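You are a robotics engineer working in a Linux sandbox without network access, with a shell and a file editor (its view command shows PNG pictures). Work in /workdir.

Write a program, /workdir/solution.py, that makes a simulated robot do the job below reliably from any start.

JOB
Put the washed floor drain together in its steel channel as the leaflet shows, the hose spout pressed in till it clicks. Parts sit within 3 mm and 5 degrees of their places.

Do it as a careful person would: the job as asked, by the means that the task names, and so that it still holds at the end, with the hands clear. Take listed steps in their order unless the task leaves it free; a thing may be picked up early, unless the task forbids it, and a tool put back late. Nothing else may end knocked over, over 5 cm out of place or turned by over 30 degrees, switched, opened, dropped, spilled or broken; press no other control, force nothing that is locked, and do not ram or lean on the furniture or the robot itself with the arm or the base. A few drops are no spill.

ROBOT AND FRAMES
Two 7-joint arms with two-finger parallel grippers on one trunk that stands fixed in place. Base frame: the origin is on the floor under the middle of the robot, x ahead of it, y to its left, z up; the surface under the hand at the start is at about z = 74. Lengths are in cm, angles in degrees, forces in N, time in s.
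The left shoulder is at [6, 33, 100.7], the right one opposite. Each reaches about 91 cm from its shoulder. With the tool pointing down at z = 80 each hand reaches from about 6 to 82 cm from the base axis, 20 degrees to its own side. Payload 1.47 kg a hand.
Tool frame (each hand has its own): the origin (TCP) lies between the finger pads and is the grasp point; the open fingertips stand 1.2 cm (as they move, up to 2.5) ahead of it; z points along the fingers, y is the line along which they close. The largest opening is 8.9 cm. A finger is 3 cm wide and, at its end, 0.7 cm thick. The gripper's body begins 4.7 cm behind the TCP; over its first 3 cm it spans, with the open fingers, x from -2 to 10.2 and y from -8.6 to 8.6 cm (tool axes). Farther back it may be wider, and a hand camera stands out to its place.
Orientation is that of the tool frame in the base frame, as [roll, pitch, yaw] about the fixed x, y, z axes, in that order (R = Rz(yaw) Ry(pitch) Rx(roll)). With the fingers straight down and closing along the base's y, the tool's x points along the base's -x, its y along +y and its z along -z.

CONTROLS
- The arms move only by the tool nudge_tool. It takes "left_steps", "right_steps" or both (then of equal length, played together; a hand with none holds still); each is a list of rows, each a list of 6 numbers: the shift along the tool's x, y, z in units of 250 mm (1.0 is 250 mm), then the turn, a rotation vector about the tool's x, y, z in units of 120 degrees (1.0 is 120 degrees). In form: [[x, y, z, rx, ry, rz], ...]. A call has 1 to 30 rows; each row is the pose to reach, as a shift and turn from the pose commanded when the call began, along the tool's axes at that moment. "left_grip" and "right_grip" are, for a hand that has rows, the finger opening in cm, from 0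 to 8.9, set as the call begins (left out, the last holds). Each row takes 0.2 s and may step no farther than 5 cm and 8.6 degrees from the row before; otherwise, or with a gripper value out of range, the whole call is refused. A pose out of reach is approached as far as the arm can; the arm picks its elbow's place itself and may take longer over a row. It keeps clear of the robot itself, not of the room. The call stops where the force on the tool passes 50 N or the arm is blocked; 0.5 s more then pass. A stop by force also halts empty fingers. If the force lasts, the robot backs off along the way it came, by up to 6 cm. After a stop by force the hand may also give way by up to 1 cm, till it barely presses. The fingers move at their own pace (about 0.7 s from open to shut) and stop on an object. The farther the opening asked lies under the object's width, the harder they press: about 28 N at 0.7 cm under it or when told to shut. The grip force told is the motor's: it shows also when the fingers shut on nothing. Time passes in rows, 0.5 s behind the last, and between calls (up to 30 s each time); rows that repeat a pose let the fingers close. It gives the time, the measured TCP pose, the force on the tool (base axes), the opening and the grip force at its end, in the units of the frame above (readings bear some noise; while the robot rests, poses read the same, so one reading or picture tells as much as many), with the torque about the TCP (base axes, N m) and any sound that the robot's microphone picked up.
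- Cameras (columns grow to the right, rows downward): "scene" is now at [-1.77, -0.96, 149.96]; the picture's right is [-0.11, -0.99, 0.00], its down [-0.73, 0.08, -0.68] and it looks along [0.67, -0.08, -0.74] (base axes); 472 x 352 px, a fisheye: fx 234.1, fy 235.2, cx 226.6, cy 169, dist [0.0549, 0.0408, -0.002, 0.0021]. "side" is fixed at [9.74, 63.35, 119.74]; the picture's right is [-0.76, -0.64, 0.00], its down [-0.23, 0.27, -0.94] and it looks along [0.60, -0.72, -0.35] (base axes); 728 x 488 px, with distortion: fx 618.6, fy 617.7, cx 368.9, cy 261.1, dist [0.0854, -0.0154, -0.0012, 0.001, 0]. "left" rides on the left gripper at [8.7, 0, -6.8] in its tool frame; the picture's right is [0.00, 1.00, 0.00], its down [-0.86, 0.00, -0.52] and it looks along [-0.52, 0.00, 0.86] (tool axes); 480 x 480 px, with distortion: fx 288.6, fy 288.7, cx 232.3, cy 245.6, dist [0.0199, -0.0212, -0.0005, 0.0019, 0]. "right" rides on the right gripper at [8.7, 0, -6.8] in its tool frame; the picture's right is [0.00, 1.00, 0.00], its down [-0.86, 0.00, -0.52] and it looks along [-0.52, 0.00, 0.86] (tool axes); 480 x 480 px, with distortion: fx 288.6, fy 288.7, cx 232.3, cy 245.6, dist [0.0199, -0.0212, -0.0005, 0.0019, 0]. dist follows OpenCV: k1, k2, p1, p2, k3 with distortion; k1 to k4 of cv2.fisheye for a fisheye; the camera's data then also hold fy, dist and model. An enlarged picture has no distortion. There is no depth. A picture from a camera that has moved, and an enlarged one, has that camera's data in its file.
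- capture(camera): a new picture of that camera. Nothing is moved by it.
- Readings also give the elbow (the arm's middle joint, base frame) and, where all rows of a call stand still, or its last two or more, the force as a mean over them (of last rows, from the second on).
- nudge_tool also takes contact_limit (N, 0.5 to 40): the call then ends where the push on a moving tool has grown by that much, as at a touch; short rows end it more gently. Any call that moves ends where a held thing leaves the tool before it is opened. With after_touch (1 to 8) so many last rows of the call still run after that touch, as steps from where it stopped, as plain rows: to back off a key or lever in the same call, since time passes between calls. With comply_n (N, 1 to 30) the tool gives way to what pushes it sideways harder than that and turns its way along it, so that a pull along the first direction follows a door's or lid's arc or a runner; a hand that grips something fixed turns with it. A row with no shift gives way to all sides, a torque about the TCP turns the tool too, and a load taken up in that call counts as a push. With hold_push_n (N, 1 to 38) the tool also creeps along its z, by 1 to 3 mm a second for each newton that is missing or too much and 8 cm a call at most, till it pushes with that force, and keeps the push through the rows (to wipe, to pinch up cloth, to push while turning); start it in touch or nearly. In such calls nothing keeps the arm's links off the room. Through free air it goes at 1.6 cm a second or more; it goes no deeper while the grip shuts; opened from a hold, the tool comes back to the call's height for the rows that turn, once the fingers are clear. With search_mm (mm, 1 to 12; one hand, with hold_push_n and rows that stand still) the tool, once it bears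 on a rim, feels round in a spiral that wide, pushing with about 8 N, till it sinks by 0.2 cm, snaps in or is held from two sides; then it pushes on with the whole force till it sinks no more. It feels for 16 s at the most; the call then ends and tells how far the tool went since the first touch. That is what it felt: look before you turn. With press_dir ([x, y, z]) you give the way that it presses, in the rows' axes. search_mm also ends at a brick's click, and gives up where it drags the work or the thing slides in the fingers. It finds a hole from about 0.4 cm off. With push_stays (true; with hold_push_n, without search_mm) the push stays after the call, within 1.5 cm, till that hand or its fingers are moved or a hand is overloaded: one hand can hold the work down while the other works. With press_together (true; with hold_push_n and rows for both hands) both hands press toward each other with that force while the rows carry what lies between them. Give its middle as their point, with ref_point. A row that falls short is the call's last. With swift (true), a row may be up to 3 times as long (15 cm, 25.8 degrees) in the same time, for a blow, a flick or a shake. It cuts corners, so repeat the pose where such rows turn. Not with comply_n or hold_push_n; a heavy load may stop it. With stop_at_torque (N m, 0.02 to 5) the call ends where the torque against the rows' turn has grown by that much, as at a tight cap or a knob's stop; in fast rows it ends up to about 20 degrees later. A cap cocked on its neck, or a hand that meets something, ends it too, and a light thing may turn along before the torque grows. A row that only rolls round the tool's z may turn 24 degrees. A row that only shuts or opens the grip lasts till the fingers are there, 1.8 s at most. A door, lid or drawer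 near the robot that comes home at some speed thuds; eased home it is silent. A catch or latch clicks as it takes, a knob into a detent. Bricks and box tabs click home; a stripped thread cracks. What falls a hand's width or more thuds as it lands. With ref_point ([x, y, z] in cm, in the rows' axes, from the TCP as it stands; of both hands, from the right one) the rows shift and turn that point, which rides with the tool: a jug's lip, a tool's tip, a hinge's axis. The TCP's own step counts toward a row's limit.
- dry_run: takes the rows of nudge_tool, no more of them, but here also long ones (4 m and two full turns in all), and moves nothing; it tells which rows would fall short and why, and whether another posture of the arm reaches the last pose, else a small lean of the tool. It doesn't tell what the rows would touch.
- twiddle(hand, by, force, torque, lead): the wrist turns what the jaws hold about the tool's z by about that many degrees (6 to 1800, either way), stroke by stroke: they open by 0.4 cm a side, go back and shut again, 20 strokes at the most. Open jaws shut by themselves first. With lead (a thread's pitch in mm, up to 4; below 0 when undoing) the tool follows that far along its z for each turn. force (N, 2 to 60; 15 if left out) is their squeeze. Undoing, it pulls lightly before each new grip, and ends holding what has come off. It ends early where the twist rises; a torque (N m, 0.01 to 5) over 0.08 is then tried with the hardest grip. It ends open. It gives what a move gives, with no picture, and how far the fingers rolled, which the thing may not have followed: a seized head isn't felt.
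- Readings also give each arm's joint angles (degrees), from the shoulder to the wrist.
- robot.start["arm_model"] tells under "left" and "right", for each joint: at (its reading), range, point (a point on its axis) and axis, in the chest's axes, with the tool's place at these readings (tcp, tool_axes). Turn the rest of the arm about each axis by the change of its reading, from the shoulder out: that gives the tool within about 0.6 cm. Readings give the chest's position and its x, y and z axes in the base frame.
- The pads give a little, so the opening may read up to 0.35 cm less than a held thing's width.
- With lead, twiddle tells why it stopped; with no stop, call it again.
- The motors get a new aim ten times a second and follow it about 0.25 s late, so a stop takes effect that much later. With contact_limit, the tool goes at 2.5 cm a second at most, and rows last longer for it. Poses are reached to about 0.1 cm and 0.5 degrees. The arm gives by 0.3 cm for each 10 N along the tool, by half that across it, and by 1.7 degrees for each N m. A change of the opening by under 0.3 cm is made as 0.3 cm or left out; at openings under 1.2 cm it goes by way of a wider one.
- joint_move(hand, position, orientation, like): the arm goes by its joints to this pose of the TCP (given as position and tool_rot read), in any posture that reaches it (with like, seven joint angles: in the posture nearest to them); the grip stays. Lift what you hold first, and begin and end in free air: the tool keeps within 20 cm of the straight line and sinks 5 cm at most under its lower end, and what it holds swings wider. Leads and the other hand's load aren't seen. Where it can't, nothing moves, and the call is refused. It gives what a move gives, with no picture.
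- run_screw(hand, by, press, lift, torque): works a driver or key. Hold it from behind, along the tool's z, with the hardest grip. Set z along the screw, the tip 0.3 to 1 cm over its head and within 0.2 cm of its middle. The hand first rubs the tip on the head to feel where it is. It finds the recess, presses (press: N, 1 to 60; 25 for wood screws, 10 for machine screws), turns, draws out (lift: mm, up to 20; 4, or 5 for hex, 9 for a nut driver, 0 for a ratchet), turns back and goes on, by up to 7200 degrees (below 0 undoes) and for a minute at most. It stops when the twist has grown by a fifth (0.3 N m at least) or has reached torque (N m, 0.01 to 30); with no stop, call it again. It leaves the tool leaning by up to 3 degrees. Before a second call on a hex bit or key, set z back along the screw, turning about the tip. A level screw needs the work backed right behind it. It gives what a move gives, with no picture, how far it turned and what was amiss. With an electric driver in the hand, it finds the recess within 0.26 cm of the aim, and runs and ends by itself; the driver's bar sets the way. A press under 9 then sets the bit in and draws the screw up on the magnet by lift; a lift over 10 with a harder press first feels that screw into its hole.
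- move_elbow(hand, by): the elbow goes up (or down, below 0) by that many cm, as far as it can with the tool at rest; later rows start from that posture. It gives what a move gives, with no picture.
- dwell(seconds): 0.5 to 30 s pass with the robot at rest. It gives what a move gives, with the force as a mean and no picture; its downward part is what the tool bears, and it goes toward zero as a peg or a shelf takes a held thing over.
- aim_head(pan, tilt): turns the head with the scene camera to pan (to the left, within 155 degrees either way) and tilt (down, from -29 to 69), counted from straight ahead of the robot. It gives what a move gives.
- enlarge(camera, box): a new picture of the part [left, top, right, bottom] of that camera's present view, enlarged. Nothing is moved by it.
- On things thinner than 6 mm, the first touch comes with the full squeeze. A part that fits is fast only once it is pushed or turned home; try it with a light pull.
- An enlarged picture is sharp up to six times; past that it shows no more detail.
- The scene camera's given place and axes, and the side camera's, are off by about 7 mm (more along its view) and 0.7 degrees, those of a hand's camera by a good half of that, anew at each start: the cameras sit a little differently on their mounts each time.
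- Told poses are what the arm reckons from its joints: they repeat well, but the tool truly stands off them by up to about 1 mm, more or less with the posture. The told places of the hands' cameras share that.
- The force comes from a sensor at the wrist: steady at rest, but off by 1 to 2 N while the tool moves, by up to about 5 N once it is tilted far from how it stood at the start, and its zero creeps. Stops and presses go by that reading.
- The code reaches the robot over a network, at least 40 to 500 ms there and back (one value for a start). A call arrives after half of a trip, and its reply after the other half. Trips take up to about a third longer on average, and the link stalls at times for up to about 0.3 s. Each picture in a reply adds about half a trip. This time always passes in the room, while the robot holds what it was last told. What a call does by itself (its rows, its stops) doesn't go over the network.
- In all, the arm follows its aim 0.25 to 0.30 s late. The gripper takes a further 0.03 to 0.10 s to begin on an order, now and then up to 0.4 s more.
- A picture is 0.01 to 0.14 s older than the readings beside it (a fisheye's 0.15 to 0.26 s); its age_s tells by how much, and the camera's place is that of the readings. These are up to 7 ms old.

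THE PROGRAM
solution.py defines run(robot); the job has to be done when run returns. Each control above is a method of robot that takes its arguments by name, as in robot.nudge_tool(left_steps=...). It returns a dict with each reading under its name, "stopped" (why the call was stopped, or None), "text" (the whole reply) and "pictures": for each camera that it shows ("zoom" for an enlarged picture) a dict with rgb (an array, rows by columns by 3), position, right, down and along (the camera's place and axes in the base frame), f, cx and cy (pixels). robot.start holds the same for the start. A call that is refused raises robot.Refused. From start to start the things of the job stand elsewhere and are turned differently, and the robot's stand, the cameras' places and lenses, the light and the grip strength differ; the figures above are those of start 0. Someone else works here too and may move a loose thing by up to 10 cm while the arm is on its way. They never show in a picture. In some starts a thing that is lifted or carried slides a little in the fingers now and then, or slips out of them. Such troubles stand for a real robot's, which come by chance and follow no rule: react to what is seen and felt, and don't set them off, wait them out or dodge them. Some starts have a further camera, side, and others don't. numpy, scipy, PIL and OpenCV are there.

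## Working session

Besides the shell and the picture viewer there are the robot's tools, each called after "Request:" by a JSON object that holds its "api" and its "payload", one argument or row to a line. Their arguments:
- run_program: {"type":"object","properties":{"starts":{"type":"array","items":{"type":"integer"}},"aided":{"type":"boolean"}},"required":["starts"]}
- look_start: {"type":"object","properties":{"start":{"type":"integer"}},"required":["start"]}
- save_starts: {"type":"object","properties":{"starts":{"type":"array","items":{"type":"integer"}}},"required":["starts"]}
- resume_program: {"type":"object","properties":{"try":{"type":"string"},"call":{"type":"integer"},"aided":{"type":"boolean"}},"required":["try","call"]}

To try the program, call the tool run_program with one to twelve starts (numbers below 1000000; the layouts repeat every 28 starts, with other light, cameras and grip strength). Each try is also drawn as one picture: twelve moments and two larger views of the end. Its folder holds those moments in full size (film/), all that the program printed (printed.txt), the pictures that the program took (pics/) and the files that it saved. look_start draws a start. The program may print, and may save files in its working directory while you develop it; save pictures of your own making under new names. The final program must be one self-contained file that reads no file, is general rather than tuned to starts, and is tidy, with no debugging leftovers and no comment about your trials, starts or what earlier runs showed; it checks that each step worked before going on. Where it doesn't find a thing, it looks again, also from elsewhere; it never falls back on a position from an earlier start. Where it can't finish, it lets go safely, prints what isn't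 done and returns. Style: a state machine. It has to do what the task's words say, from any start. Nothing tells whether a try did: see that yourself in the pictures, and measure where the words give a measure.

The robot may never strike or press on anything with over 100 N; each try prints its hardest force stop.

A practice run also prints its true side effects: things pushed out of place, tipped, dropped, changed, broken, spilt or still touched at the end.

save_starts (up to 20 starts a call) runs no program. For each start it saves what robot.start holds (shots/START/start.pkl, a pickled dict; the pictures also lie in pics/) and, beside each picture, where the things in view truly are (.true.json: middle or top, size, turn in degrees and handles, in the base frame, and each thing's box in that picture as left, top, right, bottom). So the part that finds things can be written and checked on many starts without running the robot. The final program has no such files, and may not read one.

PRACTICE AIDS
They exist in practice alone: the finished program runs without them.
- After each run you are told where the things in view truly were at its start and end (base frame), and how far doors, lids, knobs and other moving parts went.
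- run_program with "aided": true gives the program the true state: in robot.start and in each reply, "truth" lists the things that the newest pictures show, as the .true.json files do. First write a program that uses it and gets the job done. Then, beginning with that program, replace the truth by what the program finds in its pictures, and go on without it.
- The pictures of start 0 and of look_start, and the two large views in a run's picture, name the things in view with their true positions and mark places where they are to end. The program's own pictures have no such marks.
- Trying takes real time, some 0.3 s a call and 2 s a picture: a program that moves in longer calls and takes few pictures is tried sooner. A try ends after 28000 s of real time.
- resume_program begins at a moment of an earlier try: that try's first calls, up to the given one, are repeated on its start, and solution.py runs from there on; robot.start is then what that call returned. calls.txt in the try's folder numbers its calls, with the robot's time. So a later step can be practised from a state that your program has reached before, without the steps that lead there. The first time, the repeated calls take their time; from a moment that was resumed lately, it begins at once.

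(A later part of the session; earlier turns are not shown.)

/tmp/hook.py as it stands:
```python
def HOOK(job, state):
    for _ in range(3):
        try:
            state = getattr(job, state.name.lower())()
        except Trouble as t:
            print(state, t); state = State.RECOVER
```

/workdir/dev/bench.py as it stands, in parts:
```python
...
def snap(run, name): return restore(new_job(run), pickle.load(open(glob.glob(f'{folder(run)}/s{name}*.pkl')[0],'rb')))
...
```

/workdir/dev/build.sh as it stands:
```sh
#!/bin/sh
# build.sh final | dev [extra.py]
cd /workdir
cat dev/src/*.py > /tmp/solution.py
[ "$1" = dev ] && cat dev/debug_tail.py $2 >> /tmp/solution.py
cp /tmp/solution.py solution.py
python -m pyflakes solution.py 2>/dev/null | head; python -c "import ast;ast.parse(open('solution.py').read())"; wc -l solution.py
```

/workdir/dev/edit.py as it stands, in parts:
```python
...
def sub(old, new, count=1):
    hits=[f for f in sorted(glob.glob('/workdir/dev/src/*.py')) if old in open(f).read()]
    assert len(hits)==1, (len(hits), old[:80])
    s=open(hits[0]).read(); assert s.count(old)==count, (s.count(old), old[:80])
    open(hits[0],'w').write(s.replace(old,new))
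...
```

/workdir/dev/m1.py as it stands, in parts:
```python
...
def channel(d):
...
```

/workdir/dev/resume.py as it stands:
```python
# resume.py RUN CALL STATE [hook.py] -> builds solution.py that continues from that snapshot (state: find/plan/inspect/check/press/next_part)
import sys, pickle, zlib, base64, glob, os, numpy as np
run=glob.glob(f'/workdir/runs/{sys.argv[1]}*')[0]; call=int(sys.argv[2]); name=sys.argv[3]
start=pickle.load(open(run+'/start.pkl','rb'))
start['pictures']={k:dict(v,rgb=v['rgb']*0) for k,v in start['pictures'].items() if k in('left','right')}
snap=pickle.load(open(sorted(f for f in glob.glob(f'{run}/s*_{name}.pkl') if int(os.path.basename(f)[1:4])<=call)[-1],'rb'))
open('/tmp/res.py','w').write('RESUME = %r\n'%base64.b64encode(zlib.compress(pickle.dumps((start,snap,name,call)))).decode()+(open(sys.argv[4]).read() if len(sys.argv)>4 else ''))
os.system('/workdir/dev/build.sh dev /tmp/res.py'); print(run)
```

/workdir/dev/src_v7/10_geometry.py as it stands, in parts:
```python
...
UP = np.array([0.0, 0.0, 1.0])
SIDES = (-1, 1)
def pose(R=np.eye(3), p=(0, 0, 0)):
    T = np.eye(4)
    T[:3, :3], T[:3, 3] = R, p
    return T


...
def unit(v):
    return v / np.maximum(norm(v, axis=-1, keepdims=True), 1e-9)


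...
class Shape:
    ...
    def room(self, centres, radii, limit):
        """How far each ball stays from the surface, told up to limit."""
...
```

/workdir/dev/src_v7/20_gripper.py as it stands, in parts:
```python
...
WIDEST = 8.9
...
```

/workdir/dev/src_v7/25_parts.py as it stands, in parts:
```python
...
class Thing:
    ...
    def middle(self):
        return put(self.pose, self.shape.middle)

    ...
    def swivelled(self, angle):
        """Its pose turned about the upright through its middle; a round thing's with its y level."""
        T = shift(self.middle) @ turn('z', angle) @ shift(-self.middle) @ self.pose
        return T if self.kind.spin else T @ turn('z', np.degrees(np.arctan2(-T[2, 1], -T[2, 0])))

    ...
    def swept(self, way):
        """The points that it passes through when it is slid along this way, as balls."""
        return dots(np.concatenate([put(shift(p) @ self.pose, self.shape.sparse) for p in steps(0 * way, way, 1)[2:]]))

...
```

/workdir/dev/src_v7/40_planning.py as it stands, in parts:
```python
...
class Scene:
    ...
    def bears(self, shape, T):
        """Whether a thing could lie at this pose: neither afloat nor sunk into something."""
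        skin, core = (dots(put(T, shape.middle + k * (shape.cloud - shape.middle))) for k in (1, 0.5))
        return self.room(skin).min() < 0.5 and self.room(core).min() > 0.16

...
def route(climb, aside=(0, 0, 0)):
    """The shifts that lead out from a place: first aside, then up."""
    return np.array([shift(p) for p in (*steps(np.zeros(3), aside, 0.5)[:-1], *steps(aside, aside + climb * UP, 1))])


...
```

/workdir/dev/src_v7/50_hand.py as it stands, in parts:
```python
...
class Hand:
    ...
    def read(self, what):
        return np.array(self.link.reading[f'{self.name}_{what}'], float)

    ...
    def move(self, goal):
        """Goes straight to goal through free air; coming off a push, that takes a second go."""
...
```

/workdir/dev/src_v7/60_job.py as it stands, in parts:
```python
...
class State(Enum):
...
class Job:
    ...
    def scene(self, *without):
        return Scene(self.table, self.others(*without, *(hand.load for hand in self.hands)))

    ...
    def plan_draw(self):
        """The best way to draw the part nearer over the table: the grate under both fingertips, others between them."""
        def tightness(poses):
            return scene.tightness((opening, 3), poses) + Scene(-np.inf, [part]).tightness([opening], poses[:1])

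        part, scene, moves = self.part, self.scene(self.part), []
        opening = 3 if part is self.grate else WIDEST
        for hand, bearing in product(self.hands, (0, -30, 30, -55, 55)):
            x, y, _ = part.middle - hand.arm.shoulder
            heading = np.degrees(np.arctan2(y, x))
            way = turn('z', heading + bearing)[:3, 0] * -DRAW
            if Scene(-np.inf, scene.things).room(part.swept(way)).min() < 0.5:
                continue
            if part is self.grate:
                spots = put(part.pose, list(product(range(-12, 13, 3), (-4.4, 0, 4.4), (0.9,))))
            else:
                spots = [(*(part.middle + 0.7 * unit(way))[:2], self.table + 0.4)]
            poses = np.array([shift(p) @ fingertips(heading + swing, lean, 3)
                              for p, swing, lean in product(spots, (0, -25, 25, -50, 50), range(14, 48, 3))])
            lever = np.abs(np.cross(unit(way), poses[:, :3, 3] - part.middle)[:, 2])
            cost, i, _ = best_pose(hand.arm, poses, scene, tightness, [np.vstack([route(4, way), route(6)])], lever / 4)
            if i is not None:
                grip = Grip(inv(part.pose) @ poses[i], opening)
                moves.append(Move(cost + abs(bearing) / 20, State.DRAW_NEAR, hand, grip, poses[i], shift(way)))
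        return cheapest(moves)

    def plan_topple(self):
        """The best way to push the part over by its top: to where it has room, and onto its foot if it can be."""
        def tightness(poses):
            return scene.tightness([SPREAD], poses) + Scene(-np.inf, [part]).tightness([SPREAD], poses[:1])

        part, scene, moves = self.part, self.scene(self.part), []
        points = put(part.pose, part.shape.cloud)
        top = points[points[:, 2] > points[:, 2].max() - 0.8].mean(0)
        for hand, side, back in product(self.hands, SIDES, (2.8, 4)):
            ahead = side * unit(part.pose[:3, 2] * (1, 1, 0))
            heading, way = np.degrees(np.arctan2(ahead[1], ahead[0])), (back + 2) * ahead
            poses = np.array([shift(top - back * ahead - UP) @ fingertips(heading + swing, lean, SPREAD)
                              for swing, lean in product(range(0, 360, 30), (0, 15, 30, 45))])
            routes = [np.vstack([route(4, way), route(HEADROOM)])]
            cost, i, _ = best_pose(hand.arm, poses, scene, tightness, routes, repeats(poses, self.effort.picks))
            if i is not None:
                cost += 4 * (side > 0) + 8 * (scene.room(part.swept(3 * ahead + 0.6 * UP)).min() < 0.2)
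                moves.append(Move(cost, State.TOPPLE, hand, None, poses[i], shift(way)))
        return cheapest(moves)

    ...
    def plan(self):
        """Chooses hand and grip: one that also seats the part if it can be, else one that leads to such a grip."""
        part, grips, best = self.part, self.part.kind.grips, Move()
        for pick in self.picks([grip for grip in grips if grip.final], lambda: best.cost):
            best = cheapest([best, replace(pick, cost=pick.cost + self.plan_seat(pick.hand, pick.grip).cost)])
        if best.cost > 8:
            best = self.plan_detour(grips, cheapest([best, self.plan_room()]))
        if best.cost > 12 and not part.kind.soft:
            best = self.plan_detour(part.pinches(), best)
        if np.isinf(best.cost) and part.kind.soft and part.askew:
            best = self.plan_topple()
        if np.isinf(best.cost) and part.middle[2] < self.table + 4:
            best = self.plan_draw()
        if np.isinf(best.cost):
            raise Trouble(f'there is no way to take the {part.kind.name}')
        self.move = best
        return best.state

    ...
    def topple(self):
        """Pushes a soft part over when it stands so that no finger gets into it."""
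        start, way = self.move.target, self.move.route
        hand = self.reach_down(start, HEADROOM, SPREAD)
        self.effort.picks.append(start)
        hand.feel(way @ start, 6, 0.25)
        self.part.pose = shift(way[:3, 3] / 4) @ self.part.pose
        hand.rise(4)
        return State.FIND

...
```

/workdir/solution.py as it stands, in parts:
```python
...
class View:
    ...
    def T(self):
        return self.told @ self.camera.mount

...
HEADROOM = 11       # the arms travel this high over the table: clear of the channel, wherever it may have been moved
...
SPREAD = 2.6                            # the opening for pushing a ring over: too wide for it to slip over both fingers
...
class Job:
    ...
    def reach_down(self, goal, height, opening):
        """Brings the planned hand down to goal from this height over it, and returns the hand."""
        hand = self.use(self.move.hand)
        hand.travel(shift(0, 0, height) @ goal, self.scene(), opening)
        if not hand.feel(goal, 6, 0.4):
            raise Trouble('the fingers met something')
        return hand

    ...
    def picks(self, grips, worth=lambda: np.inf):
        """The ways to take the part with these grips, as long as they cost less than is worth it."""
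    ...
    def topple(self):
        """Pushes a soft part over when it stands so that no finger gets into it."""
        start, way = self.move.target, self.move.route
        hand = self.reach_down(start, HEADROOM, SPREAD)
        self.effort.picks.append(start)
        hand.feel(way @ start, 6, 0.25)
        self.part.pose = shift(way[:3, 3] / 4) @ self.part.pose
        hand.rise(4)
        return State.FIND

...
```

```bash
cd /workdir; cat dev/edit.py; cat > /tmp/ed.py <<'E'
exec(open('/workdir/dev/edit.py').read())
sub("return self.room(skin).min() < 0.5 and self.room(core).min() > 0.16",
    "return self.room(skin).min() < 0.5 and (self.room(core) < 0.16).mean() < 0.02")
sub("""        opening = 3 if part is self.grate else WIDEST
        for hand, bearing in product(self.hands, (0, -30, 30, -55, 55)):""",
"""        opening = 3 if part is self.grate else WIDEST
        for hand, bearing in product(self.hands, (0, -30, 30, -55, 55)) if part.middle[2] < self.table + 4 else ():""")
sub("""        top = points[points[:, 2] > points[:, 2].max() - 0.8].mean(0)
        for hand, side, back in product(self.hands, SIDES, (2.8, 4)):
            ahead = side * unit(part.pose[:3, 2] * (1, 1, 0))
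""", """        top = points[points[:, 2] > points[:, 2].max() - 0.8].mean(0)
        for hand, side, back in product(self.hands, SIDES, (2.8, 4)):
            ahead = side * unit(np.cross(part.swivelled(0)[:3, 1], UP))
""")
sub("""                cost += 4 * (side > 0) + 8 * (scene.room(part.swept(3 * ahead + 0.6 * UP)).min() < 0.2)
""", """                cramped = scene.room(part.swept(3 * ahead + 0.6 * UP)).min() < 0.2
                cost += 4 * (ahead @ part.pose[:3, 2] > 0) + 8 * cramped
""")
sub("""        if np.isinf(best.cost) and part.kind.soft and part.askew:
            best = self.plan_topple()
        if np.isinf(best.cost) and part.middle[2] < self.table + 4:
            best = self.plan_draw()
""", """        remedies = self.plan_draw, self.plan_topple
        for remedy in reversed(remedies) if part.kind.soft and part.askew else remedies:
            if np.isinf(best.cost):
                best = remedy()
""")
sub('"""Pushes a soft part over when it stands so that no finger gets into it."""', '"""Pushes a part over when it lies so that it cannot be gripped."""')
E
python /tmp/ed.py; cat > /tmp/t50.py <<'E'
exec(open('/workdir/dev/bench.py').read())
job=snap('064_start46','362_plan'); part=job.part
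print(job.plan(), job.move.cost, job.move.hand.name); C=inv(job.channel.pose); print(C@job.move.target, C[:3,:3]@job.move.route[:3,3])
E
python /tmp/t50.py; ls runs/064_start35/s4[0-4]*
```

```text
import glob
def sub(old, new, count=1):
    hits=[f for f in sorted(glob.glob('/workdir/dev/src/*.py')) if old in open(f).read()]
    assert len(hits)==1, (len(hits), old[:80])
    s=open(hits[0]).read(); assert s.count(old)==count, (s.count(old), old[:80])
    open(hits[0],'w').write(s.replace(old,new))
def redef(name, new, indent='    '):
    import re
    for f in sorted(glob.glob('/workdir/dev/src/*.py')):
        s=open(f).read()
        m=list(re.finditer(r'^%sdef %s\(.*?(?=^\n*(?:%s)?\S(?<![ ]))'%(indent,name,indent) ,s,re.S|re.M))
        lines=s.split('\n'); at=[i for i,l in enumerate(lines) if l.startswith(f'{indent}def {name}(')]
        if len(at)==1:
            i=at[0]; j=i+1
            while j<len(lines) and (not lines[j].strip() or lines[j].startswith(indent+' ')): j+=1
            while not lines[j-1].strip(): j-=1
            open(f,'w').write('\n'.join(lines[:i]+(new.strip('\n').split('\n') if new.strip() else [])+lines[j:])); return
        assert not at, name
    raise KeyError(name)
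State.TOPPLE 8.532929451001564 right
[[-0.87 -0.   -0.5  12.55]
 [-0.    1.   -0.    0.45]
 [ 0.5   0.   -0.87 12.54]
 [ 0.    0.    0.    1.  ]] [-4.8  -0.01  0.  ]
runs/064_start35/s410_inspect.pkl
runs/064_start35/s411_seat.pkl
runs/064_start35/s414_recover.pkl
runs/064_start35/s420_find.pkl
runs/064_start35/s420_search.pkl
runs/064_start35/s425_search.pkl
runs/064_start35/s431_find.pkl
runs/064_start35/s436_search.pkl
runs/064_start35/s436_take_stock.pkl
runs/064_start35/s449_find.pkl
runs/064_start35/s449_search.pkl
```

```bash
cd /workdir; cat > /tmp/stop6.py <<'E'
_next = Job.next_part
Job.next_part = lambda self: State.END if all(p.done for p in self.parts[:6]) else _next(self)
E
python dev/resume.py 064_start46 362 plan /tmp/stop6.py
```

```text
2355 solution.py
/workdir/runs/064_start46
```

Request:
{"api": "resume_program", "payload": {
  "try": "064_start46",
  "call": 362,
  "aided": true
}}

```text
start 46: the program ran to its end; ended at 1065 s after 132 calls; force stops 0; side effects: none; picture: runs/065_start46/film.png
truly, at the start (base frame, cm): drain channel middle [50.2, -2.0, 79.3], turned 167.0 degrees; drain seal middle [70.6, 25.0, 75.2], turned -164.0 degrees; odour trap middle [65.8, 38.5, 76.7], turned 174.0 degrees; dip tube middle [55.4, 25.2, 76.4], turned -22.0 degrees; hair basket middle [53.8, 42.8, 75.4], turned 173.0 degrees; hair comb middle [69.9, 8.9, 75.1], turned 1.0 degrees; hair comb middle [54.5, -15.7, 75.1], turned -83.0 degrees; drain grate middle [75.1, -18.3, 75.0], turned -94.0 degrees; hose spout middle [42.4, -23.5, 75.8], turned 123.0 degrees
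truly, at the end (base frame, cm): drain channel middle [50.2, -2.0, 79.3], turned 167.0 degrees; drain seal middle [50.2, -2.0, 78.9], turned 165.0 degrees; odour trap middle [50.2, -2.0, 78.4], turned -164.0 degrees; dip tube middle [50.2, -2.0, 79.4], turned -16.0 degrees; hair basket middle [50.2, -2.0, 82.5], turned 175.0 degrees; hair comb middle [58.7, -4.1, 82.6], turned -13.0 degrees; hair comb middle [41.6, 0.0, 82.6], turned -13.0 degrees; drain grate middle [75.1, -18.3, 75.0], turned -94.0 degrees; hose spout middle [42.4, -23.5, 75.8], turned 123.0 degrees; floor drain leaflet middle [89.5, 21.6, 87.3], turned -87.0 degrees
The hair comb sits within 0.9 mm and 0.4 degrees of its place.
The hair comb sits within 1.3 mm and 1.4 degrees of its place.
Not done: grate, hose spout
real 706 s, calls 494, pictures 35
```

```bash
cd /workdir; grep -E "^[A-Z]|TROUBLE|  ->" runs/065_start46/log.txt | cut -c1-120; grep -A14 "^TOPPLE" runs/065_start46/log.txt | cut -c1-200 | head -50; python dev/resume.py 064_start35 431 find /tmp/stop6.py
```

```text
PLAN hair comb real 487 call 362
TOPPLE hair comb real 488 call 362
FIND hair comb real 506 call 372
PLAN hair comb real 516 call 378
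TOPPLE hair comb real 517 call 378
FIND hair comb real 527 call 382
PLAN hair comb real 537 call 387
  -> PICK right cost 20.52 grip [-0.72  0.    1.94] lean 42 w 2.5409247676635345
PICK hair comb real 541 call 387
INSPECT hair comb real 554 call 396
  -> PUT_DOWN right cost 16.52 grip [-0.78 -0.02  2.04] lean 42 w 2.5409247676635345
PUT_DOWN hair comb real 555 call 397
FIND hair comb real 569 call 405
PLAN hair comb real 587 call 415
  -> PICK right cost 0.21 grip [-0.   0.   3.2] lean 0 w 1.4
PICK hair comb real 587 call 415
INSPECT hair comb real 606 call 429
  -> SEAT right cost 0.43 grip [ 0.11 -0.05  3.32] lean 1 w 1.4
SEAT hair comb real 606 call 430
CHECK hair comb real 641 call 450
NEXT_PART hair comb real 647 call 455
FIND hair comb real 647 call 455
PLAN hair comb real 662 call 465
  -> PICK left cost 0.35 grip [-0.   0.   3.2] lean 0 w 1.4
PICK hair comb real 662 call 465
INSPECT hair comb real 678 call 477
  -> SEAT left cost 0.28 grip [-0.02 -0.16  3.29] lean 1 w 1.4
SEAT hair comb real 678 call 478
CHECK hair comb real 700 call 489
TOPPLE hair comb real 488 call 362
  c363 nudge l n11 t796 [ 44.78  30.15 105.51] F [ 0.3 -0.4  0.2] w 0.41 0.1 q [ 13 -17  -4 120  -8  78 -43] 
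  c364 nudge l n11 t799 [ 30.08  49.96 107.89] F [-0.1 -0.1  0.9] w 0.41 0.1 q [-12 -51 -20 140  -9  75 -25] 
  c365 move_ l n0 t800 [ 30.09  49.96 107.87] F [-0.1 -0.3  0.9] w 0.41 0.0 q [-34 -47  -6 140   6  75 -40] 
  c366 nudge r n10 t803 [ 44.86 -24.56 102.26] F [-0.3 -0.3  0.9] w 2.55 0.1 q [-28 -32  41 135   6  58  21] 
  c367 move_ r n0 t804 [ 44.84 -24.55 102.29] F [-0.4  0.1  0.9] w 2.55 0.1 q [ -9 -27  26 135  -6  58  31] 
  c368 nudge r n10 t807 [37.75  0.2  97.56] F [0.  0.4 0.9] w 2.55 0.0 q [ -7 -20  60 133 -14  46  75] 
  c369 move_ r n0 t808 [37.75  0.2  97.57] F [-0.2  0.3  1. ] w 2.55 0.1 q [  2 -16  52 132 -21  47  80] 
  c370 nudge r n28 L6 t814 [37.75  0.2  86.51] F [-0.2  0.4  1.1] w 2.55 0.2 q [ -5   5  60 136 -52  42 108] 
  c371 nudge r n20 L6 t816 [38.19  0.16 86.65] F [-1.1  0.9  2.4] w 2.55 0.4 q [ -5   5  60 136 -52  41 107] row 5 (right hand): TOUCH; the commanded pose now lies on the row's line, as far along as 
  c372 nudge r n4 t818 [38.12  0.13 90.57] F [-0.4  0.5  0.9] w 2.55 0.0 q [ -5  -6  60 136 -36  40  94] 
FIND hair comb real 506 call 372
  c373 nudge r n7 t820 [43.99 -1.39 96.67] F [-0.1  0.   0.7] w 2.55 0.0 q [ -9   7  51 112  -6  64  75] 
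    v0 0.51 0.48 0.37 0.24 0.30 0.48 J1.88 J1.78 J1.49 J1.17 J1.12 J1.72  | hannel e[-0.11 -0.16  0.02] tilt 0/0 | r comb e[ 0.02 -0.1   0.06] tilt 73/38
  c375 nudge r n9 t825 [42.69  0.25 95.91] F [ 0.  -0.1  0.8] w 2.55 0.1 q [-13  12  59 110 -11  65  22] 
--
TOPPLE hair comb real 517 call 378
  c379 nudge r n13 t834 [38.34  0.48 97.59] F [0.1 0.2 0.5] w 2.55 0.1 q [   4    4   29  114   29   72 -115] 
  c380 nudge r n28 L6 t841 [38.34  0.6  86.62] F [0.  0.1 0.7] w 2.55 0.1 q [   6   13   29  122   28   55 -120] 
  c381 nudge r n20 L6 t842 [38.78  0.55 86.58] F [-0.6  0.3  0.7] w 2.55 0.0 q [   6   15   29  121   27   56 -120] row 5 (right hand): TOUCH; the commanded pose now lies on the row's line, as far alo
  c382 nudge r n4 t844 [38.72  0.48 90.63] F [-0.1  0.1  0.7] w 2.55 0.1 q [   5   10   29  119   28   62 -118] 
FIND hair comb real 527 call 382
  c383 nudge r n6 t846 [40.71  1.46 96.79] F [-0.2  0.   0.8] w 2.55 0.1 q [ 15   4  30 112  -2  64 -89] 
    v2 0.56 0.33 0.53 0.35 0.19 0.56 J2.24 J1.83 J2.21 J1.73 J0.82 J2.25  | hannel e[-0.11 -0.16  0.02] tilt 0/0 | r comb e[-0.06 -0.08 -0.06] tilt 42/43
  c385 nudge r n11 t852 [42.    1.02 96.58] F [-0.3 -0.1  0.9] w 2.55 0.1 q [ 18   6  27 111  -3  64 -21] 
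  c386 nudge r n10 t855 [43.11  0.56 96.49] F [-0.1  0.1  1. ] w 2.55 0.0 q [ 20   7  24 110  -3  64  29] 
    v3 0.53 0.53 0.32 0.25 J2.14 J2.14 J1.45 J1.47  | hannel e[-0.11 -0.16  0.02] tilt 0/0 | r comb e[-0.12 -0.05  0.07] tilt 42/43
PLAN hair comb real 537 call 387
  -> PICK right cost 20.52 grip [-0.72  0.    1.94] lean 42 w 2.5409247676635345
PICK hair comb real 541 call 387
  c388 nudge r n11 t863 [41.2   0.01 89.07] F [-0.1  0.   0.7] w 4.35 0.0 q [ 17   8  27 121  -5  51 -30] 
2355 solution.py
/workdir/runs/064_start35
```

Request:
{"api": "resume_program", "payload": {
  "try": "064_start35",
  "call": 431,
  "aided": true
}}

```text
start 35: the program ran to its end; ended at 1185 s after 84 calls; force stops 0; side effects: none; picture: runs/066_start35/film.png
truly, at the start (base frame, cm): drain channel middle [61.7, 3.9, 79.3], turned -91.0 degrees; drain seal middle [48.9, 9.5, 75.2], turned 105.0 degrees; odour trap middle [73.1, 30.1, 76.7], turned -139.0 degrees; dip tube middle [64.1, 45.8, 76.4], turned 146.0 degrees; hair basket middle [74.3, 20.8, 75.4], turned 82.0 degrees; hair comb middle [53.3, -17.1, 75.1], turned 94.0 degrees; hair comb middle [45.3, -4.6, 75.1], turned -164.0 degrees; drain grate middle [82.9, -29.4, 75.0], turned -86.0 degrees; hose spout middle [56.3, -26.9, 75.8], turned 108.0 degrees
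truly, at the end (base frame, cm): drain channel middle [61.7, 3.8, 79.3], turned -91.0 degrees; drain seal middle [61.7, 3.8, 78.9], turned 25.0 degrees; odour trap middle [61.7, 3.9, 78.3], turned -139.0 degrees; dip tube middle [61.7, 3.8, 79.4], turned 152.0 degrees; hair basket middle [61.7, 3.8, 82.4], turned 87.0 degrees; hair comb middle [61.6, -5.0, 82.6], turned 89.0 degrees; hair comb middle [61.8, 12.6, 82.6], turned -91.0 degrees; drain grate middle [82.9, -29.4, 75.0], turned -86.0 degrees; hose spout middle [56.3, -26.9, 75.8], turned 108.0 degrees; floor drain leaflet middle [93.2, 13.2, 87.3], turned -93.0 degrees
HAND_OVER: the hair comb has slipped out of the fingers
The hair comb sits within 0.5 mm and 0.5 degrees of its place.
Not done: grate, hose spout
real 829 s, calls 515, pictures 25
```

```bash
cd /workdir; cat > /tmp/ed.py <<'E'
exec(open('/workdir/dev/edit.py').read())
sub("""                cost += 4 * (ahead @ part.pose[:3, 2] > 0) + 8 * cramped
""", """                tried = sum((T[:3, 3] - top) @ ahead < -2 for T in self.effort.picks)
                cost += 4 * (ahead @ part.pose[:3, 2] > 0) + 8 * cramped + 2.5 * tried
""")
sub("""        hand = self.reach_down(start, HEADROOM, SPREAD)
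        self.effort.picks.append(start)
""", """        self.effort.picks.append(start)
        hand = self.reach_down(start, HEADROOM, SPREAD)
""")
E
python /tmp/ed.py; rm -rf dev/src_v8; cp -r dev/src dev/src_v8; dev/build.sh final; python -m pyflakes solution.py; awk 'length>120' solution.py | wc -l; cp solution.py dev/final_v3.py; dev/build.sh dev; df -h /workdir | tail -1
```

```text
2233 solution.py
0
2353 solution.py
/dev/vda        252G   19G   63G  24% /
python3.13: No module named pyflakes
```

Request:
{"api": "run_program", "payload": {
  "starts": [55,73,74,77,78,79,80,81,82,83,84,85]
}}

```text
start 55: the program ran to its end; ended at 1114 s after 541 calls; force stops 0; side effects: fd grate is still touched; picture: runs/067_start55/film.png
truly, at the start (base frame, cm): drain channel middle [41.0, 11.5, 79.3], turned -10.0 degrees; drain seal middle [57.8, 33.2, 75.2], turned 178.0 degrees; odour trap middle [69.7, 6.3, 76.7], turned -144.0 degrees; dip tube middle [60.1, 45.3, 76.4], turned -88.0 degrees; hair basket middle [65.4, 18.2, 75.4], turned 63.0 degrees; hair comb middle [61.6, -36.6, 75.1], turned 111.0 degrees; hair comb middle [42.9, -14.1, 75.1], turned -109.0 degrees; drain grate middle [80.1, -17.4, 75.0], turned -87.0 degrees; hose spout middle [61.4, -19.1, 75.8], turned 121.0 degrees
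truly, at the end (base frame, cm): drain channel middle [41.0, 11.5, 79.3], turned -10.0 degrees; drain seal middle [41.0, 11.5, 79.0], turned 143.0 degrees; odour trap middle [41.0, 11.5, 78.4], turned 157.0 degrees; dip tube middle [41.1, 11.5, 79.5], turned -97.0 degrees; hair basket middle [41.1, 11.5, 82.5], turned 70.0 degrees; hair comb middle [32.3, 13.0, 82.6], turned 170.0 degrees; hair comb middle [49.6, 10.0, 82.6], turned 170.0 degrees; drain grate middle [45.9, -3.9, 99.0], turned 1.0 degrees; hose spout middle [61.8, -18.8, 75.8], turned 75.0 degrees
The seal sits within 0.8 mm and 1.4 degrees of its place.
The odour trap sits within 0.9 mm and 0.5 degrees of its place.
PICK: the dip tube is not where it was
The dip tube sits within 1.3 mm and 0.3 degrees of its place.
The hair basket sits within 1.4 mm and 0.5 degrees of its place.
The hair comb sits within 1.2 mm and 1.0 degrees of its place.
The hair comb sits within 2.3 mm and 1.2 degrees of its place.
The hair comb sits within 2.2 mm and 2.9 degrees of its place.
The hair comb sits within 0.2 mm and 0.8 degrees of its place.
SEAT: the grate does not go in
RECOVER: the channel is not where it was
RECOVER: the channel is not where it was
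RECOVER: the channel is not where it was
RECOVER: the channel is not where it was
RECOVER: the channel is not where it was
RECOVER: the channel is not where it was
RECOVER: the channel is not where it was
RECOVER: the channel is not where it was
^^^
SystemError: dev abort: the channel is not where it was

real 1301 s, calls 541, pictures 157

start 73: the program ran to its end; ended at 866 s after 402 calls; force stops 0; side effects: none; picture: runs/067_start73/film.png
truly, at the start (base frame, cm): drain channel middle [56.6, -0.1, 79.3], turned -177.0 degrees; drain seal middle [60.4, 32.7, 75.2], turned -26.0 degrees; odour trap middle [69.6, 28.2, 76.7], turned -153.0 degrees; dip tube middle [63.6, 18.3, 76.4], turned 71.0 degrees; hair basket middle [75.7, 11.8, 75.4], turned 62.0 degrees; hair comb middle [48.9, -13.3, 75.1], turned -62.0 degrees; hair comb middle [47.4, -43.0, 75.1], turned 5.0 degrees; drain grate middle [76.6, -38.0, 75.0], turned -90.0 degrees; hose spout middle [61.4, -29.1, 75.8], turned -155.0 degrees
truly, at the end (base frame, cm): drain channel middle [56.6, -0.1, 79.3], turned -177.0 degrees; drain seal middle [56.6, -0.1, 78.9], turned -88.0 degrees; odour trap middle [56.6, -0.1, 78.4], turned 178.0 degrees; dip tube middle [56.6, -0.1, 79.4], turned 69.0 degrees; hair basket middle [56.6, -0.1, 82.5], turned 48.0 degrees; hair comb middle [47.8, -0.5, 82.6], turned -177.0 degrees; hair comb middle [65.4, 0.3, 82.6], turned 3.0 degrees; drain grate middle [56.7, -0.1, 85.0], turned 3.0 degrees; hose spout middle [56.7, -0.1, 87.7], turned -71.0 degrees
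The seal sits within 0.6 mm and 0.4 degrees of its place.
The odour trap sits within 0.4 mm and 0.4 degrees of its place.
The dip tube sits within 0.4 mm and 0.7 degrees of its place.
The hair basket sits within 0.6 mm and 0.3 degrees of its place.
The hair comb sits within 0.9 mm and 0.8 degrees of its place.
The hair comb sits within 1.8 mm and 0.8 degrees of its place.
The grate sits within 0.5 mm and 0.3 degrees of its place.
The hose spout sits within 0.4 mm and 0.1 degrees of its place.
The drain is put together.
real 1008 s, calls 402, pictures 122

start 74: the program ran to its end; ended at 1250 s after 585 calls; force stops 0; side effects: none; picture: runs/067_start74/film.png
truly, at the start (base frame, cm): drain channel middle [50.2, -2.0, 79.3], turned 167.0 degrees; drain seal middle [70.6, 25.0, 75.2], turned -164.0 degrees; odour trap middle [65.8, 38.6, 76.7], turned 174.0 degrees; dip tube middle [55.4, 25.3, 76.4], turned -22.0 degrees; hair basket middle [53.8, 42.8, 75.4], turned 173.0 degrees; hair comb middle [69.9, 8.9, 75.1], turned 1.0 degrees; hair comb middle [54.5, -15.6, 75.1], turned -83.0 degrees; drain grate middle [75.1, -18.3, 75.0], turned -94.0 degrees; hose spout middle [42.4, -23.5, 75.8], turned 123.0 degrees
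truly, at the end (base frame, cm): drain channel middle [50.2, -2.0, 79.3], turned 167.0 degrees; drain seal middle [50.2, -2.1, 78.9], turned 124.0 degrees; odour trap middle [50.2, -2.0, 78.3], turned -169.0 degrees; dip tube middle [50.2, -2.1, 79.4], turned 119.0 degrees; hair basket middle [50.3, -2.0, 82.4], turned 173.0 degrees; hair comb middle [41.6, -0.1, 82.6], turned -13.0 degrees; hair comb middle [58.7, -4.1, 82.6], turned 167.0 degrees; drain grate middle [50.2, -2.1, 85.0], turned -13.0 degrees; hose spout middle [50.2, -2.1, 87.7], turned 105.0 degrees
The seal sits within 0.5 mm and 0.2 degrees of its place.
The odour trap sits within 0.5 mm and 0.5 degrees of its place.
SEAT: the dip tube has slipped out of the fingers
The dip tube sits within 0.7 mm and 0.3 degrees of its place.
The hair basket sits within 1.2 mm and 0.2 degrees of its place.
The hair comb sits within 0.7 mm and 0.9 degrees of its place.
The hair comb sits within 1.0 mm and 0.7 degrees of its place.
The grate sits within 1.4 mm and 0.1 degrees of its place.
PICK: the hose spout has slipped out of the fingers
The hose spout sits within 0.3 mm and 0.1 degrees of its place.
The drain is put together.
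real 1314 s, calls 585, pictures 163

start 77: the program ran to its end; ended at 830 s after 433 calls; force stops 0; side effects: none; picture: runs/067_start77/film.png
truly, at the start (base frame, cm): drain channel middle [48.5, -9.6, 79.3], turned -122.0 degrees; drain seal middle [69.4, 5.1, 75.2], turned -17.0 degrees; odour trap middle [44.7, 20.8, 76.7], turned 149.0 degrees; dip tube middle [60.6, 17.4, 76.4], turned -17.0 degrees; hair basket middle [75.5, 35.4, 75.4], turned -1.0 degrees; hair comb middle [53.7, -28.5, 75.1], turned 95.0 degrees; hair comb middle [69.4, -7.6, 75.1], turned 47.0 degrees; drain grate middle [82.4, -31.3, 75.0], turned -2.0 degrees; hose spout middle [59.9, -44.5, 75.8], turned 160.0 degrees
truly, at the end (base frame, cm): drain channel middle [48.6, -9.6, 79.3], turned -122.0 degrees; drain seal middle [48.6, -9.6, 78.9], turned -13.0 degrees; odour trap middle [48.6, -9.7, 78.3], turned 111.0 degrees; dip tube middle [48.6, -9.7, 79.4], turned -20.0 degrees; hair basket middle [48.6, -9.7, 82.4], turned -13.0 degrees; hair comb middle [53.2, -2.1, 82.6], turned 58.0 degrees; hair comb middle [44.0, -17.1, 82.6], turned 58.0 degrees; drain grate middle [48.6, -9.6, 85.0], turned 58.0 degrees; hose spout middle [48.6, -9.6, 87.7], turned -62.0 degrees
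PICK: the seal is not where it was
The seal sits within 0.6 mm and 0.2 degrees of its place.
The odour trap sits within 0.9 mm and 0.4 degrees of its place.
The dip tube sits within 1.4 mm and 0.4 degrees of its place.
The hair basket sits within 1.1 mm and 0.6 degrees of its place.
The hair comb sits within 0.6 mm and 0.6 degrees of its place.
The hair comb sits within 0.6 mm and 0.4 degrees of its place.
The grate sits within 0.5 mm and 0.2 degrees of its place.
The hose spout sits within 0.6 mm and 0.3 degrees of its place.
The drain is put together.
real 964 s, calls 433, pictures 132

start 78: the program ran to its end; ended at 853 s after 459 calls; force stops 0; side effects: none; picture: runs/067_start78/film.png
truly, at the start (base frame, cm): drain channel middle [61.1, 10.8, 79.3], turned 4.0 degrees; drain seal middle [61.0, 25.4, 75.2], turned 45.0 degrees; odour trap middle [62.4, 40.4, 76.7], turned -18.0 degrees; dip tube middle [52.2, 40.9, 76.4], turned -33.0 degrees; hair basket middle [78.2, 27.7, 75.4], turned -110.0 degrees; hair comb middle [59.6, -12.7, 75.1], turned 45.0 degrees; hair comb middle [48.5, -37.9, 75.1], turned -4.0 degrees; drain grate middle [80.5, -30.8, 75.0], turned 21.0 degrees; hose spout middle [55.3, -26.1, 75.8], turned 175.0 degrees
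truly, at the end (base frame, cm): drain channel middle [61.1, 10.8, 79.3], turned 4.0 degrees; drain seal middle [61.2, 10.8, 78.9], turned -5.0 degrees; odour trap middle [61.1, 10.8, 78.3], turned -65.0 degrees; dip tube middle [61.2, 10.8, 79.4], turned -31.0 degrees; hair basket middle [61.2, 10.8, 82.4], turned -110.0 degrees; hair comb middle [52.4, 10.2, 82.6], turned -176.0 degrees; hair comb middle [69.9, 11.5, 82.6], turned 4.0 degrees; drain grate middle [61.2, 10.9, 85.0], turned 5.0 degrees; hose spout middle [61.2, 10.9, 87.7], turned -70.0 degrees
The seal sits within 0.6 mm and 0.1 degrees of its place.
The odour trap sits within 0.5 mm and 0.2 degrees of its place.
The dip tube sits within 0.5 mm and 0.2 degrees of its place.
The hair basket sits within 0.8 mm and 0.3 degrees of its place.
PICK: the hair comb is not where it was
The hair comb sits within 1.0 mm and 1.1 degrees of its place.
The hair comb sits within 0.4 mm and 1.2 degrees of its place.
The hair comb sits within 0.7 mm and 1.0 degrees of its place.
The grate sits within 0.6 mm and 0.1 degrees of its place.
The hose spout sits within 0.4 mm and 0.2 degrees of its place.
The drain is put together.
real 1018 s, calls 459, pictures 143

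start 79: the program ran to its end; ended at 820 s after 400 calls; force stops 0; side effects: none; picture: runs/067_start79/film.png
truly, at the start (base frame, cm): drain channel middle [53.8, 1.7, 79.3], turned 24.0 degrees; drain seal middle [69.6, 40.6, 75.2], turned -69.0 degrees; odour trap middle [86.3, 33.0, 76.7], turned 54.0 degrees; dip tube middle [53.1, 29.8, 76.4], turned 147.0 degrees; hair basket middle [62.3, 22.2, 75.4], turned 109.0 degrees; hair comb middle [75.7, -32.6, 75.1], turned 159.0 degrees; hair comb middle [66.5, -19.5, 75.1], turned -129.0 degrees; drain grate middle [88.7, -35.1, 75.0], turned -78.0 degrees; hose spout middle [47.4, -36.1, 75.8], turned -151.0 degrees
truly, at the end (base frame, cm): drain channel middle [53.8, 1.7, 79.3], turned 24.0 degrees; drain seal middle [53.9, 1.7, 78.9], turned -118.0 degrees; odour trap middle [53.9, 1.7, 78.3], turned -36.0 degrees; dip tube middle [53.9, 1.7, 79.4], turned 154.0 degrees; hair basket middle [53.9, 1.8, 82.4], turned 108.0 degrees; hair comb middle [45.8, -1.9, 82.6], turned -156.0 degrees; hair comb middle [61.9, 5.3, 82.6], turned -156.0 degrees; drain grate middle [53.9, 1.7, 85.0], turned 24.0 degrees; hose spout middle [53.9, 1.7, 87.7], turned -81.0 degrees
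The seal sits within 0.6 mm and 0.3 degrees of its place.
The odour trap sits within 1.0 mm and 0.3 degrees of its place.
The dip tube sits within 0.4 mm and 0.8 degrees of its place.
The hair basket sits within 0.9 mm and 0.5 degrees of its place.
The hair comb sits within 1.1 mm and 1.8 degrees of its place.
The hair comb sits within 0.8 mm and 0.7 degrees of its place.
The grate sits within 0.4 mm and 0.4 degrees of its place.
The hose spout sits within 0.4 mm and 0.0 degrees of its place.
The drain is put together.
real 920 s, calls 400, pictures 125

start 80: the program ran to its end; ended at 927 s after 478 calls; force stops 0; side effects: none; picture: runs/067_start80/film.png
truly, at the start (base frame, cm): drain channel middle [62.7, 6.9, 79.3], turned 95.0 degrees; drain seal middle [68.1, 29.5, 75.2], turned 127.0 degrees; odour trap middle [75.3, 45.2, 76.7], turned 115.0 degrees; dip tube middle [43.0, 33.1, 76.4], turned -29.0 degrees; hair basket middle [77.7, 10.6, 75.4], turned -115.0 degrees; hair comb middle [61.5, -21.1, 75.1], turned 10.0 degrees; hair comb middle [63.0, -40.0, 75.1], turned -13.0 degrees; drain grate middle [78.9, -24.5, 75.0], turned -97.0 degrees; hose spout middle [52.6, -33.5, 75.8], turned 144.0 degrees
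truly, at the end (base frame, cm): drain channel middle [62.7, 6.9, 79.3], turned 95.0 degrees; drain seal middle [62.7, 6.9, 78.9], turned 135.0 degrees; odour trap middle [62.7, 6.9, 78.3], turned 117.0 degrees; dip tube middle [62.7, 6.9, 79.4], turned -24.0 degrees; hair basket middle [62.7, 6.9, 82.4], turned -111.0 degrees; hair comb middle [61.9, 15.6, 82.6], turned -85.0 degrees; hair comb middle [63.5, -1.9, 82.6], turned -85.0 degrees; drain grate middle [62.7, 6.8, 85.0], turned -85.0 degrees; hose spout middle [62.7, 6.8, 87.7], turned -68.0 degrees
The seal sits within 0.6 mm and 0.2 degrees of its place.
PICK: the odour trap has slipped out of the fingers
The odour trap sits within 0.5 mm and 0.3 degrees of its place.
The dip tube sits within 0.3 mm and 0.2 degrees of its place.
The hair basket sits within 1.1 mm and 0.7 degrees of its place.
The hair comb sits within 0.8 mm and 0.4 degrees of its place.
The hair comb sits within 0.5 mm and 0.6 degrees of its place.
The grate sits within 0.5 mm and 0.2 degrees of its place.
The hose spout sits within 0.4 mm and 0.1 degrees of its place.
The drain is put together.
real 1050 s, calls 478, pictures 144

start 81: the program ran to its end; ended at 937 s after 434 calls; force stops 0; side effects: none; picture: runs/067_start81/film.png
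truly, at the start (base frame, cm): drain channel middle [49.8, 8.5, 79.3], turned -28.0 degrees; drain seal middle [74.3, 14.2, 75.2], turned 91.0 degrees; odour trap middle [72.5, 24.4, 76.7], turned 179.0 degrees; dip tube middle [78.9, 48.8, 76.4], turned 28.0 degrees; hair basket middle [59.2, 38.5, 75.4], turned -39.0 degrees; hair comb middle [65.6, -15.3, 75.1], turned 49.0 degrees; hair comb middle [51.5, -20.4, 75.1], turned 78.0 degrees; drain grate middle [83.8, -22.8, 75.0], turned -89.0 degrees; hose spout middle [66.0, -34.1, 75.8], turned 22.0 degrees
truly, at the end (base frame, cm): drain channel middle [49.8, 8.5, 79.3], turned -28.0 degrees; drain seal middle [49.8, 8.5, 78.9], turned 114.0 degrees; odour trap middle [49.8, 8.6, 78.4], turned -154.0 degrees; dip tube middle [49.8, 8.5, 79.4], turned 34.0 degrees; hair basket middle [49.8, 8.6, 82.5], turned -35.0 degrees; hair comb middle [57.6, 4.5, 82.6], turned 152.0 degrees; hair comb middle [42.0, 12.6, 82.6], turned 152.0 degrees; drain grate middle [49.8, 8.4, 85.0], turned -28.0 degrees; hose spout middle [49.8, 8.4, 87.7], turned -75.0 degrees
PICK: the seal is not where it was
The seal sits within 0.6 mm and 0.6 degrees of its place.
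The odour trap sits within 0.6 mm and 0.6 degrees of its place.
The dip tube sits within 0.2 mm and 0.2 degrees of its place.
The hair basket sits within 0.4 mm and 0.5 degrees of its place.
The hair comb sits within 0.6 mm and 0.5 degrees of its place.
The hair comb sits within 0.9 mm and 0.6 degrees of its place.
The grate sits within 0.8 mm and 0.4 degrees of its place.
The hose spout sits within 1.0 mm and 0.0 degrees of its place.
The drain is put together.
real 1074 s, calls 434, pictures 140

start 82: the program ran to its end; ended at 798 s after 424 calls; force stops 0; side effects: none; picture: runs/067_start82/film.png
truly, at the start (base frame, cm): drain channel middle [52.8, -7.2, 79.3], turned 168.0 degrees; drain seal middle [54.8, 6.7, 75.2], turned -175.0 degrees; odour trap middle [68.7, 13.7, 76.7], turned -170.0 degrees; dip tube middle [44.2, 27.3, 76.4], turned 9.0 degrees; hair basket middle [64.8, 34.7, 75.4], turned 119.0 degrees; hair comb middle [42.8, -27.8, 75.1], turned -35.0 degrees; hair comb middle [56.5, -28.0, 75.1], turned -92.0 degrees; drain grate middle [81.0, -30.9, 75.0], turned 69.0 degrees; hose spout middle [65.6, -46.0, 75.8], turned -32.0 degrees
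truly, at the end (base frame, cm): drain channel middle [52.8, -7.2, 79.3], turned 168.0 degrees; drain seal middle [52.8, -7.2, 78.9], turned -163.0 degrees; odour trap middle [52.9, -7.1, 78.3], turned 143.0 degrees; dip tube middle [52.9, -7.2, 79.4], turned 12.0 degrees; hair basket middle [52.9, -7.2, 82.4], turned 126.0 degrees; hair comb middle [44.2, -5.4, 82.6], turned -12.0 degrees; hair comb middle [61.4, -8.9, 82.6], turned -12.0 degrees; drain grate middle [52.9, -7.2, 85.0], turned 168.0 degrees; hose spout middle [52.9, -7.2, 87.7], turned -86.0 degrees
The seal sits within 0.7 mm and 0.1 degrees of its place.
The odour trap sits within 1.0 mm and 0.3 degrees of its place.
The dip tube sits within 1.3 mm and 0.1 degrees of its place.
The hair basket sits within 1.4 mm and 0.4 degrees of its place.
The hair comb sits within 1.3 mm and 1.6 degrees of its place.
The hair comb sits within 1.3 mm and 0.8 degrees of its place.
The grate sits within 0.4 mm and 0.2 degrees of its place.
The hose spout sits within 0.3 mm and 0.0 degrees of its place.
The drain is put together.
real 969 s, calls 424, pictures 129

start 83: the program ran to its end; ended at 979 s after 511 calls; force stops 0; side effects: none; picture: runs/067_start83/film.png
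truly, at the start (base frame, cm): drain channel middle [41.0, 11.5, 79.3], turned -10.0 degrees; drain seal middle [57.8, 33.2, 75.2], turned 178.0 degrees; odour trap middle [69.7, 6.3, 76.7], turned -144.0 degrees; dip tube middle [60.1, 45.3, 76.4], turned -88.0 degrees; hair basket middle [65.4, 18.2, 75.4], turned 63.0 degrees; hair comb middle [61.6, -36.6, 75.1], turned 111.0 degrees; hair comb middle [42.9, -14.1, 75.1], turned -109.0 degrees; drain grate middle [80.1, -17.4, 75.0], turned -87.0 degrees; hose spout middle [61.4, -19.1, 75.8], turned 121.0 degrees
truly, at the end (base frame, cm): drain channel middle [41.0, 11.5, 79.3], turned -10.0 degrees; drain seal middle [41.0, 11.5, 78.9], turned 133.0 degrees; odour trap middle [41.0, 11.5, 78.3], turned 163.0 degrees; dip tube middle [41.0, 11.4, 79.4], turned -2.0 degrees; hair basket middle [41.0, 11.5, 82.4], turned 55.0 degrees; hair comb middle [32.3, 13.1, 82.6], turned 170.0 degrees; hair comb middle [49.7, 10.0, 82.6], turned 170.0 degrees; drain grate middle [41.0, 11.6, 85.0], turned -9.0 degrees; hose spout middle [41.0, 11.6, 87.7], turned -39.0 degrees
The seal sits within 0.7 mm and 0.1 degrees of its place.
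The odour trap sits within 0.5 mm and 0.3 degrees of its place.
SEAT: the dip tube has slipped out of the fingers
The dip tube sits within 0.6 mm and 0.2 degrees of its place.
The hair basket sits within 0.7 mm and 0.3 degrees of its place.
The hair comb sits within 0.8 mm and 1.1 degrees of its place.
The hair comb sits within 1.2 mm and 0.8 degrees of its place.
The grate sits within 0.7 mm and 0.4 degrees of its place.
The hose spout sits within 0.5 mm and 0.1 degrees of its place.
The drain is put together.
real 1105 s, calls 511, pictures 146

start 84: the program ran to its end; ended at 867 s after 483 calls; force stops 0; side effects: none; picture: runs/067_start84/film.png
truly, at the start (base frame, cm): drain channel middle [55.0, -0.3, 79.3], turned 141.0 degrees; drain seal middle [75.3, -4.9, 75.2], turned -83.0 degrees; odour trap middle [59.4, 25.2, 76.7], turned -47.0 degrees; dip tube middle [76.5, 21.2, 76.4], turned 9.0 degrees; hair basket middle [66.4, 34.6, 75.4], turned -97.0 degrees; hair comb middle [50.9, -21.4, 75.1], turned -28.0 degrees; hair comb middle [62.8, -26.1, 75.1], turned -4.0 degrees; drain grate middle [89.7, -29.2, 75.0], turned 1.0 degrees; hose spout middle [60.8, -49.0, 75.8], turned 135.0 degrees
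truly, at the end (base frame, cm): drain channel middle [55.0, -0.3, 79.3], turned 141.0 degrees; drain seal middle [55.1, -0.3, 78.9], turned -1.0 degrees; odour trap middle [55.0, -0.3, 78.3], turned -43.0 degrees; dip tube middle [55.1, -0.3, 79.4], turned 4.0 degrees; hair basket middle [55.1, -0.3, 82.4], turned -92.0 degrees; hair comb middle [48.2, 5.3, 82.6], turned -39.0 degrees; hair comb middle [61.8, -5.8, 82.6], turned 141.0 degrees; drain grate middle [55.1, -0.3, 85.0], turned -39.0 degrees; hose spout middle [55.1, -0.3, 87.7], turned -54.0 degrees
PICK: the seal is not where it was
The seal sits within 0.8 mm and 0.2 degrees of its place.
The odour trap sits within 0.7 mm and 0.6 degrees of its place.
The dip tube sits within 1.0 mm and 0.4 degrees of its place.
The hair basket sits within 0.7 mm and 0.3 degrees of its place.
The hair comb sits within 0.2 mm and 0.9 degrees of its place.
SEAT: the hair comb does not go in
The hair comb sits within 0.8 mm and 0.9 degrees of its place.
The grate sits within 0.4 mm and 1.1 degrees of its place.
The hose spout sits within 0.8 mm and 0.2 degrees of its place.
The drain is put together.
real 1074 s, calls 483, pictures 150

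start 85: the program ran to its end; ended at 815 s after 413 calls; force stops 0; side effects: none; picture: runs/067_start85/film.png
truly, at the start (base frame, cm): drain channel middle [51.3, -1.6, 79.3], turned -37.0 degrees; drain seal middle [72.1, 32.5, 75.2], turned 116.0 degrees; odour trap middle [57.5, 29.3, 76.7], turned 149.0 degrees; dip tube middle [75.3, 20.1, 76.4], turned -83.0 degrees; hair basket middle [74.6, 7.1, 75.4], turned -91.0 degrees; hair comb middle [51.8, -40.6, 75.1], turned 136.0 degrees; hair comb middle [47.7, -19.8, 75.1], turned 103.0 degrees; drain grate middle [85.5, -40.4, 75.0], turned 118.0 degrees; hose spout middle [47.6, -31.5, 75.8], turned 9.0 degrees
truly, at the end (base frame, cm): drain channel middle [51.3, -1.6, 79.3], turned -37.0 degrees; drain seal middle [51.3, -1.7, 78.9], turned 144.0 degrees; odour trap middle [51.2, -1.7, 78.3], turned 159.0 degrees; dip tube middle [51.3, -1.6, 79.4], turned -88.0 degrees; hair basket middle [51.3, -1.6, 82.4], turned -72.0 degrees; hair comb middle [44.2, 3.7, 82.6], turned 143.0 degrees; hair comb middle [58.3, -6.9, 82.6], turned 143.0 degrees; drain grate middle [51.2, -1.5, 85.0], turned 143.0 degrees; hose spout middle [51.2, -1.5, 87.7], turned 100.0 degrees
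The seal sits within 0.5 mm and 0.2 degrees of its place.
The odour trap sits within 0.5 mm and 0.4 degrees of its place.
The dip tube sits within 1.0 mm and 0.2 degrees of its place.
The hair basket sits within 0.6 mm and 0.3 degrees of its place.
The hair comb sits within 0.7 mm and 0.3 degrees of its place.
The hair comb sits within 0.7 mm and 0.9 degrees of its place.
The grate sits within 0.8 mm and 0.3 degrees of its place.
The hose spout sits within 0.3 mm and 0.1 degrees of its place.
The drain is put together.
real 927 s, calls 413, pictures 124
```

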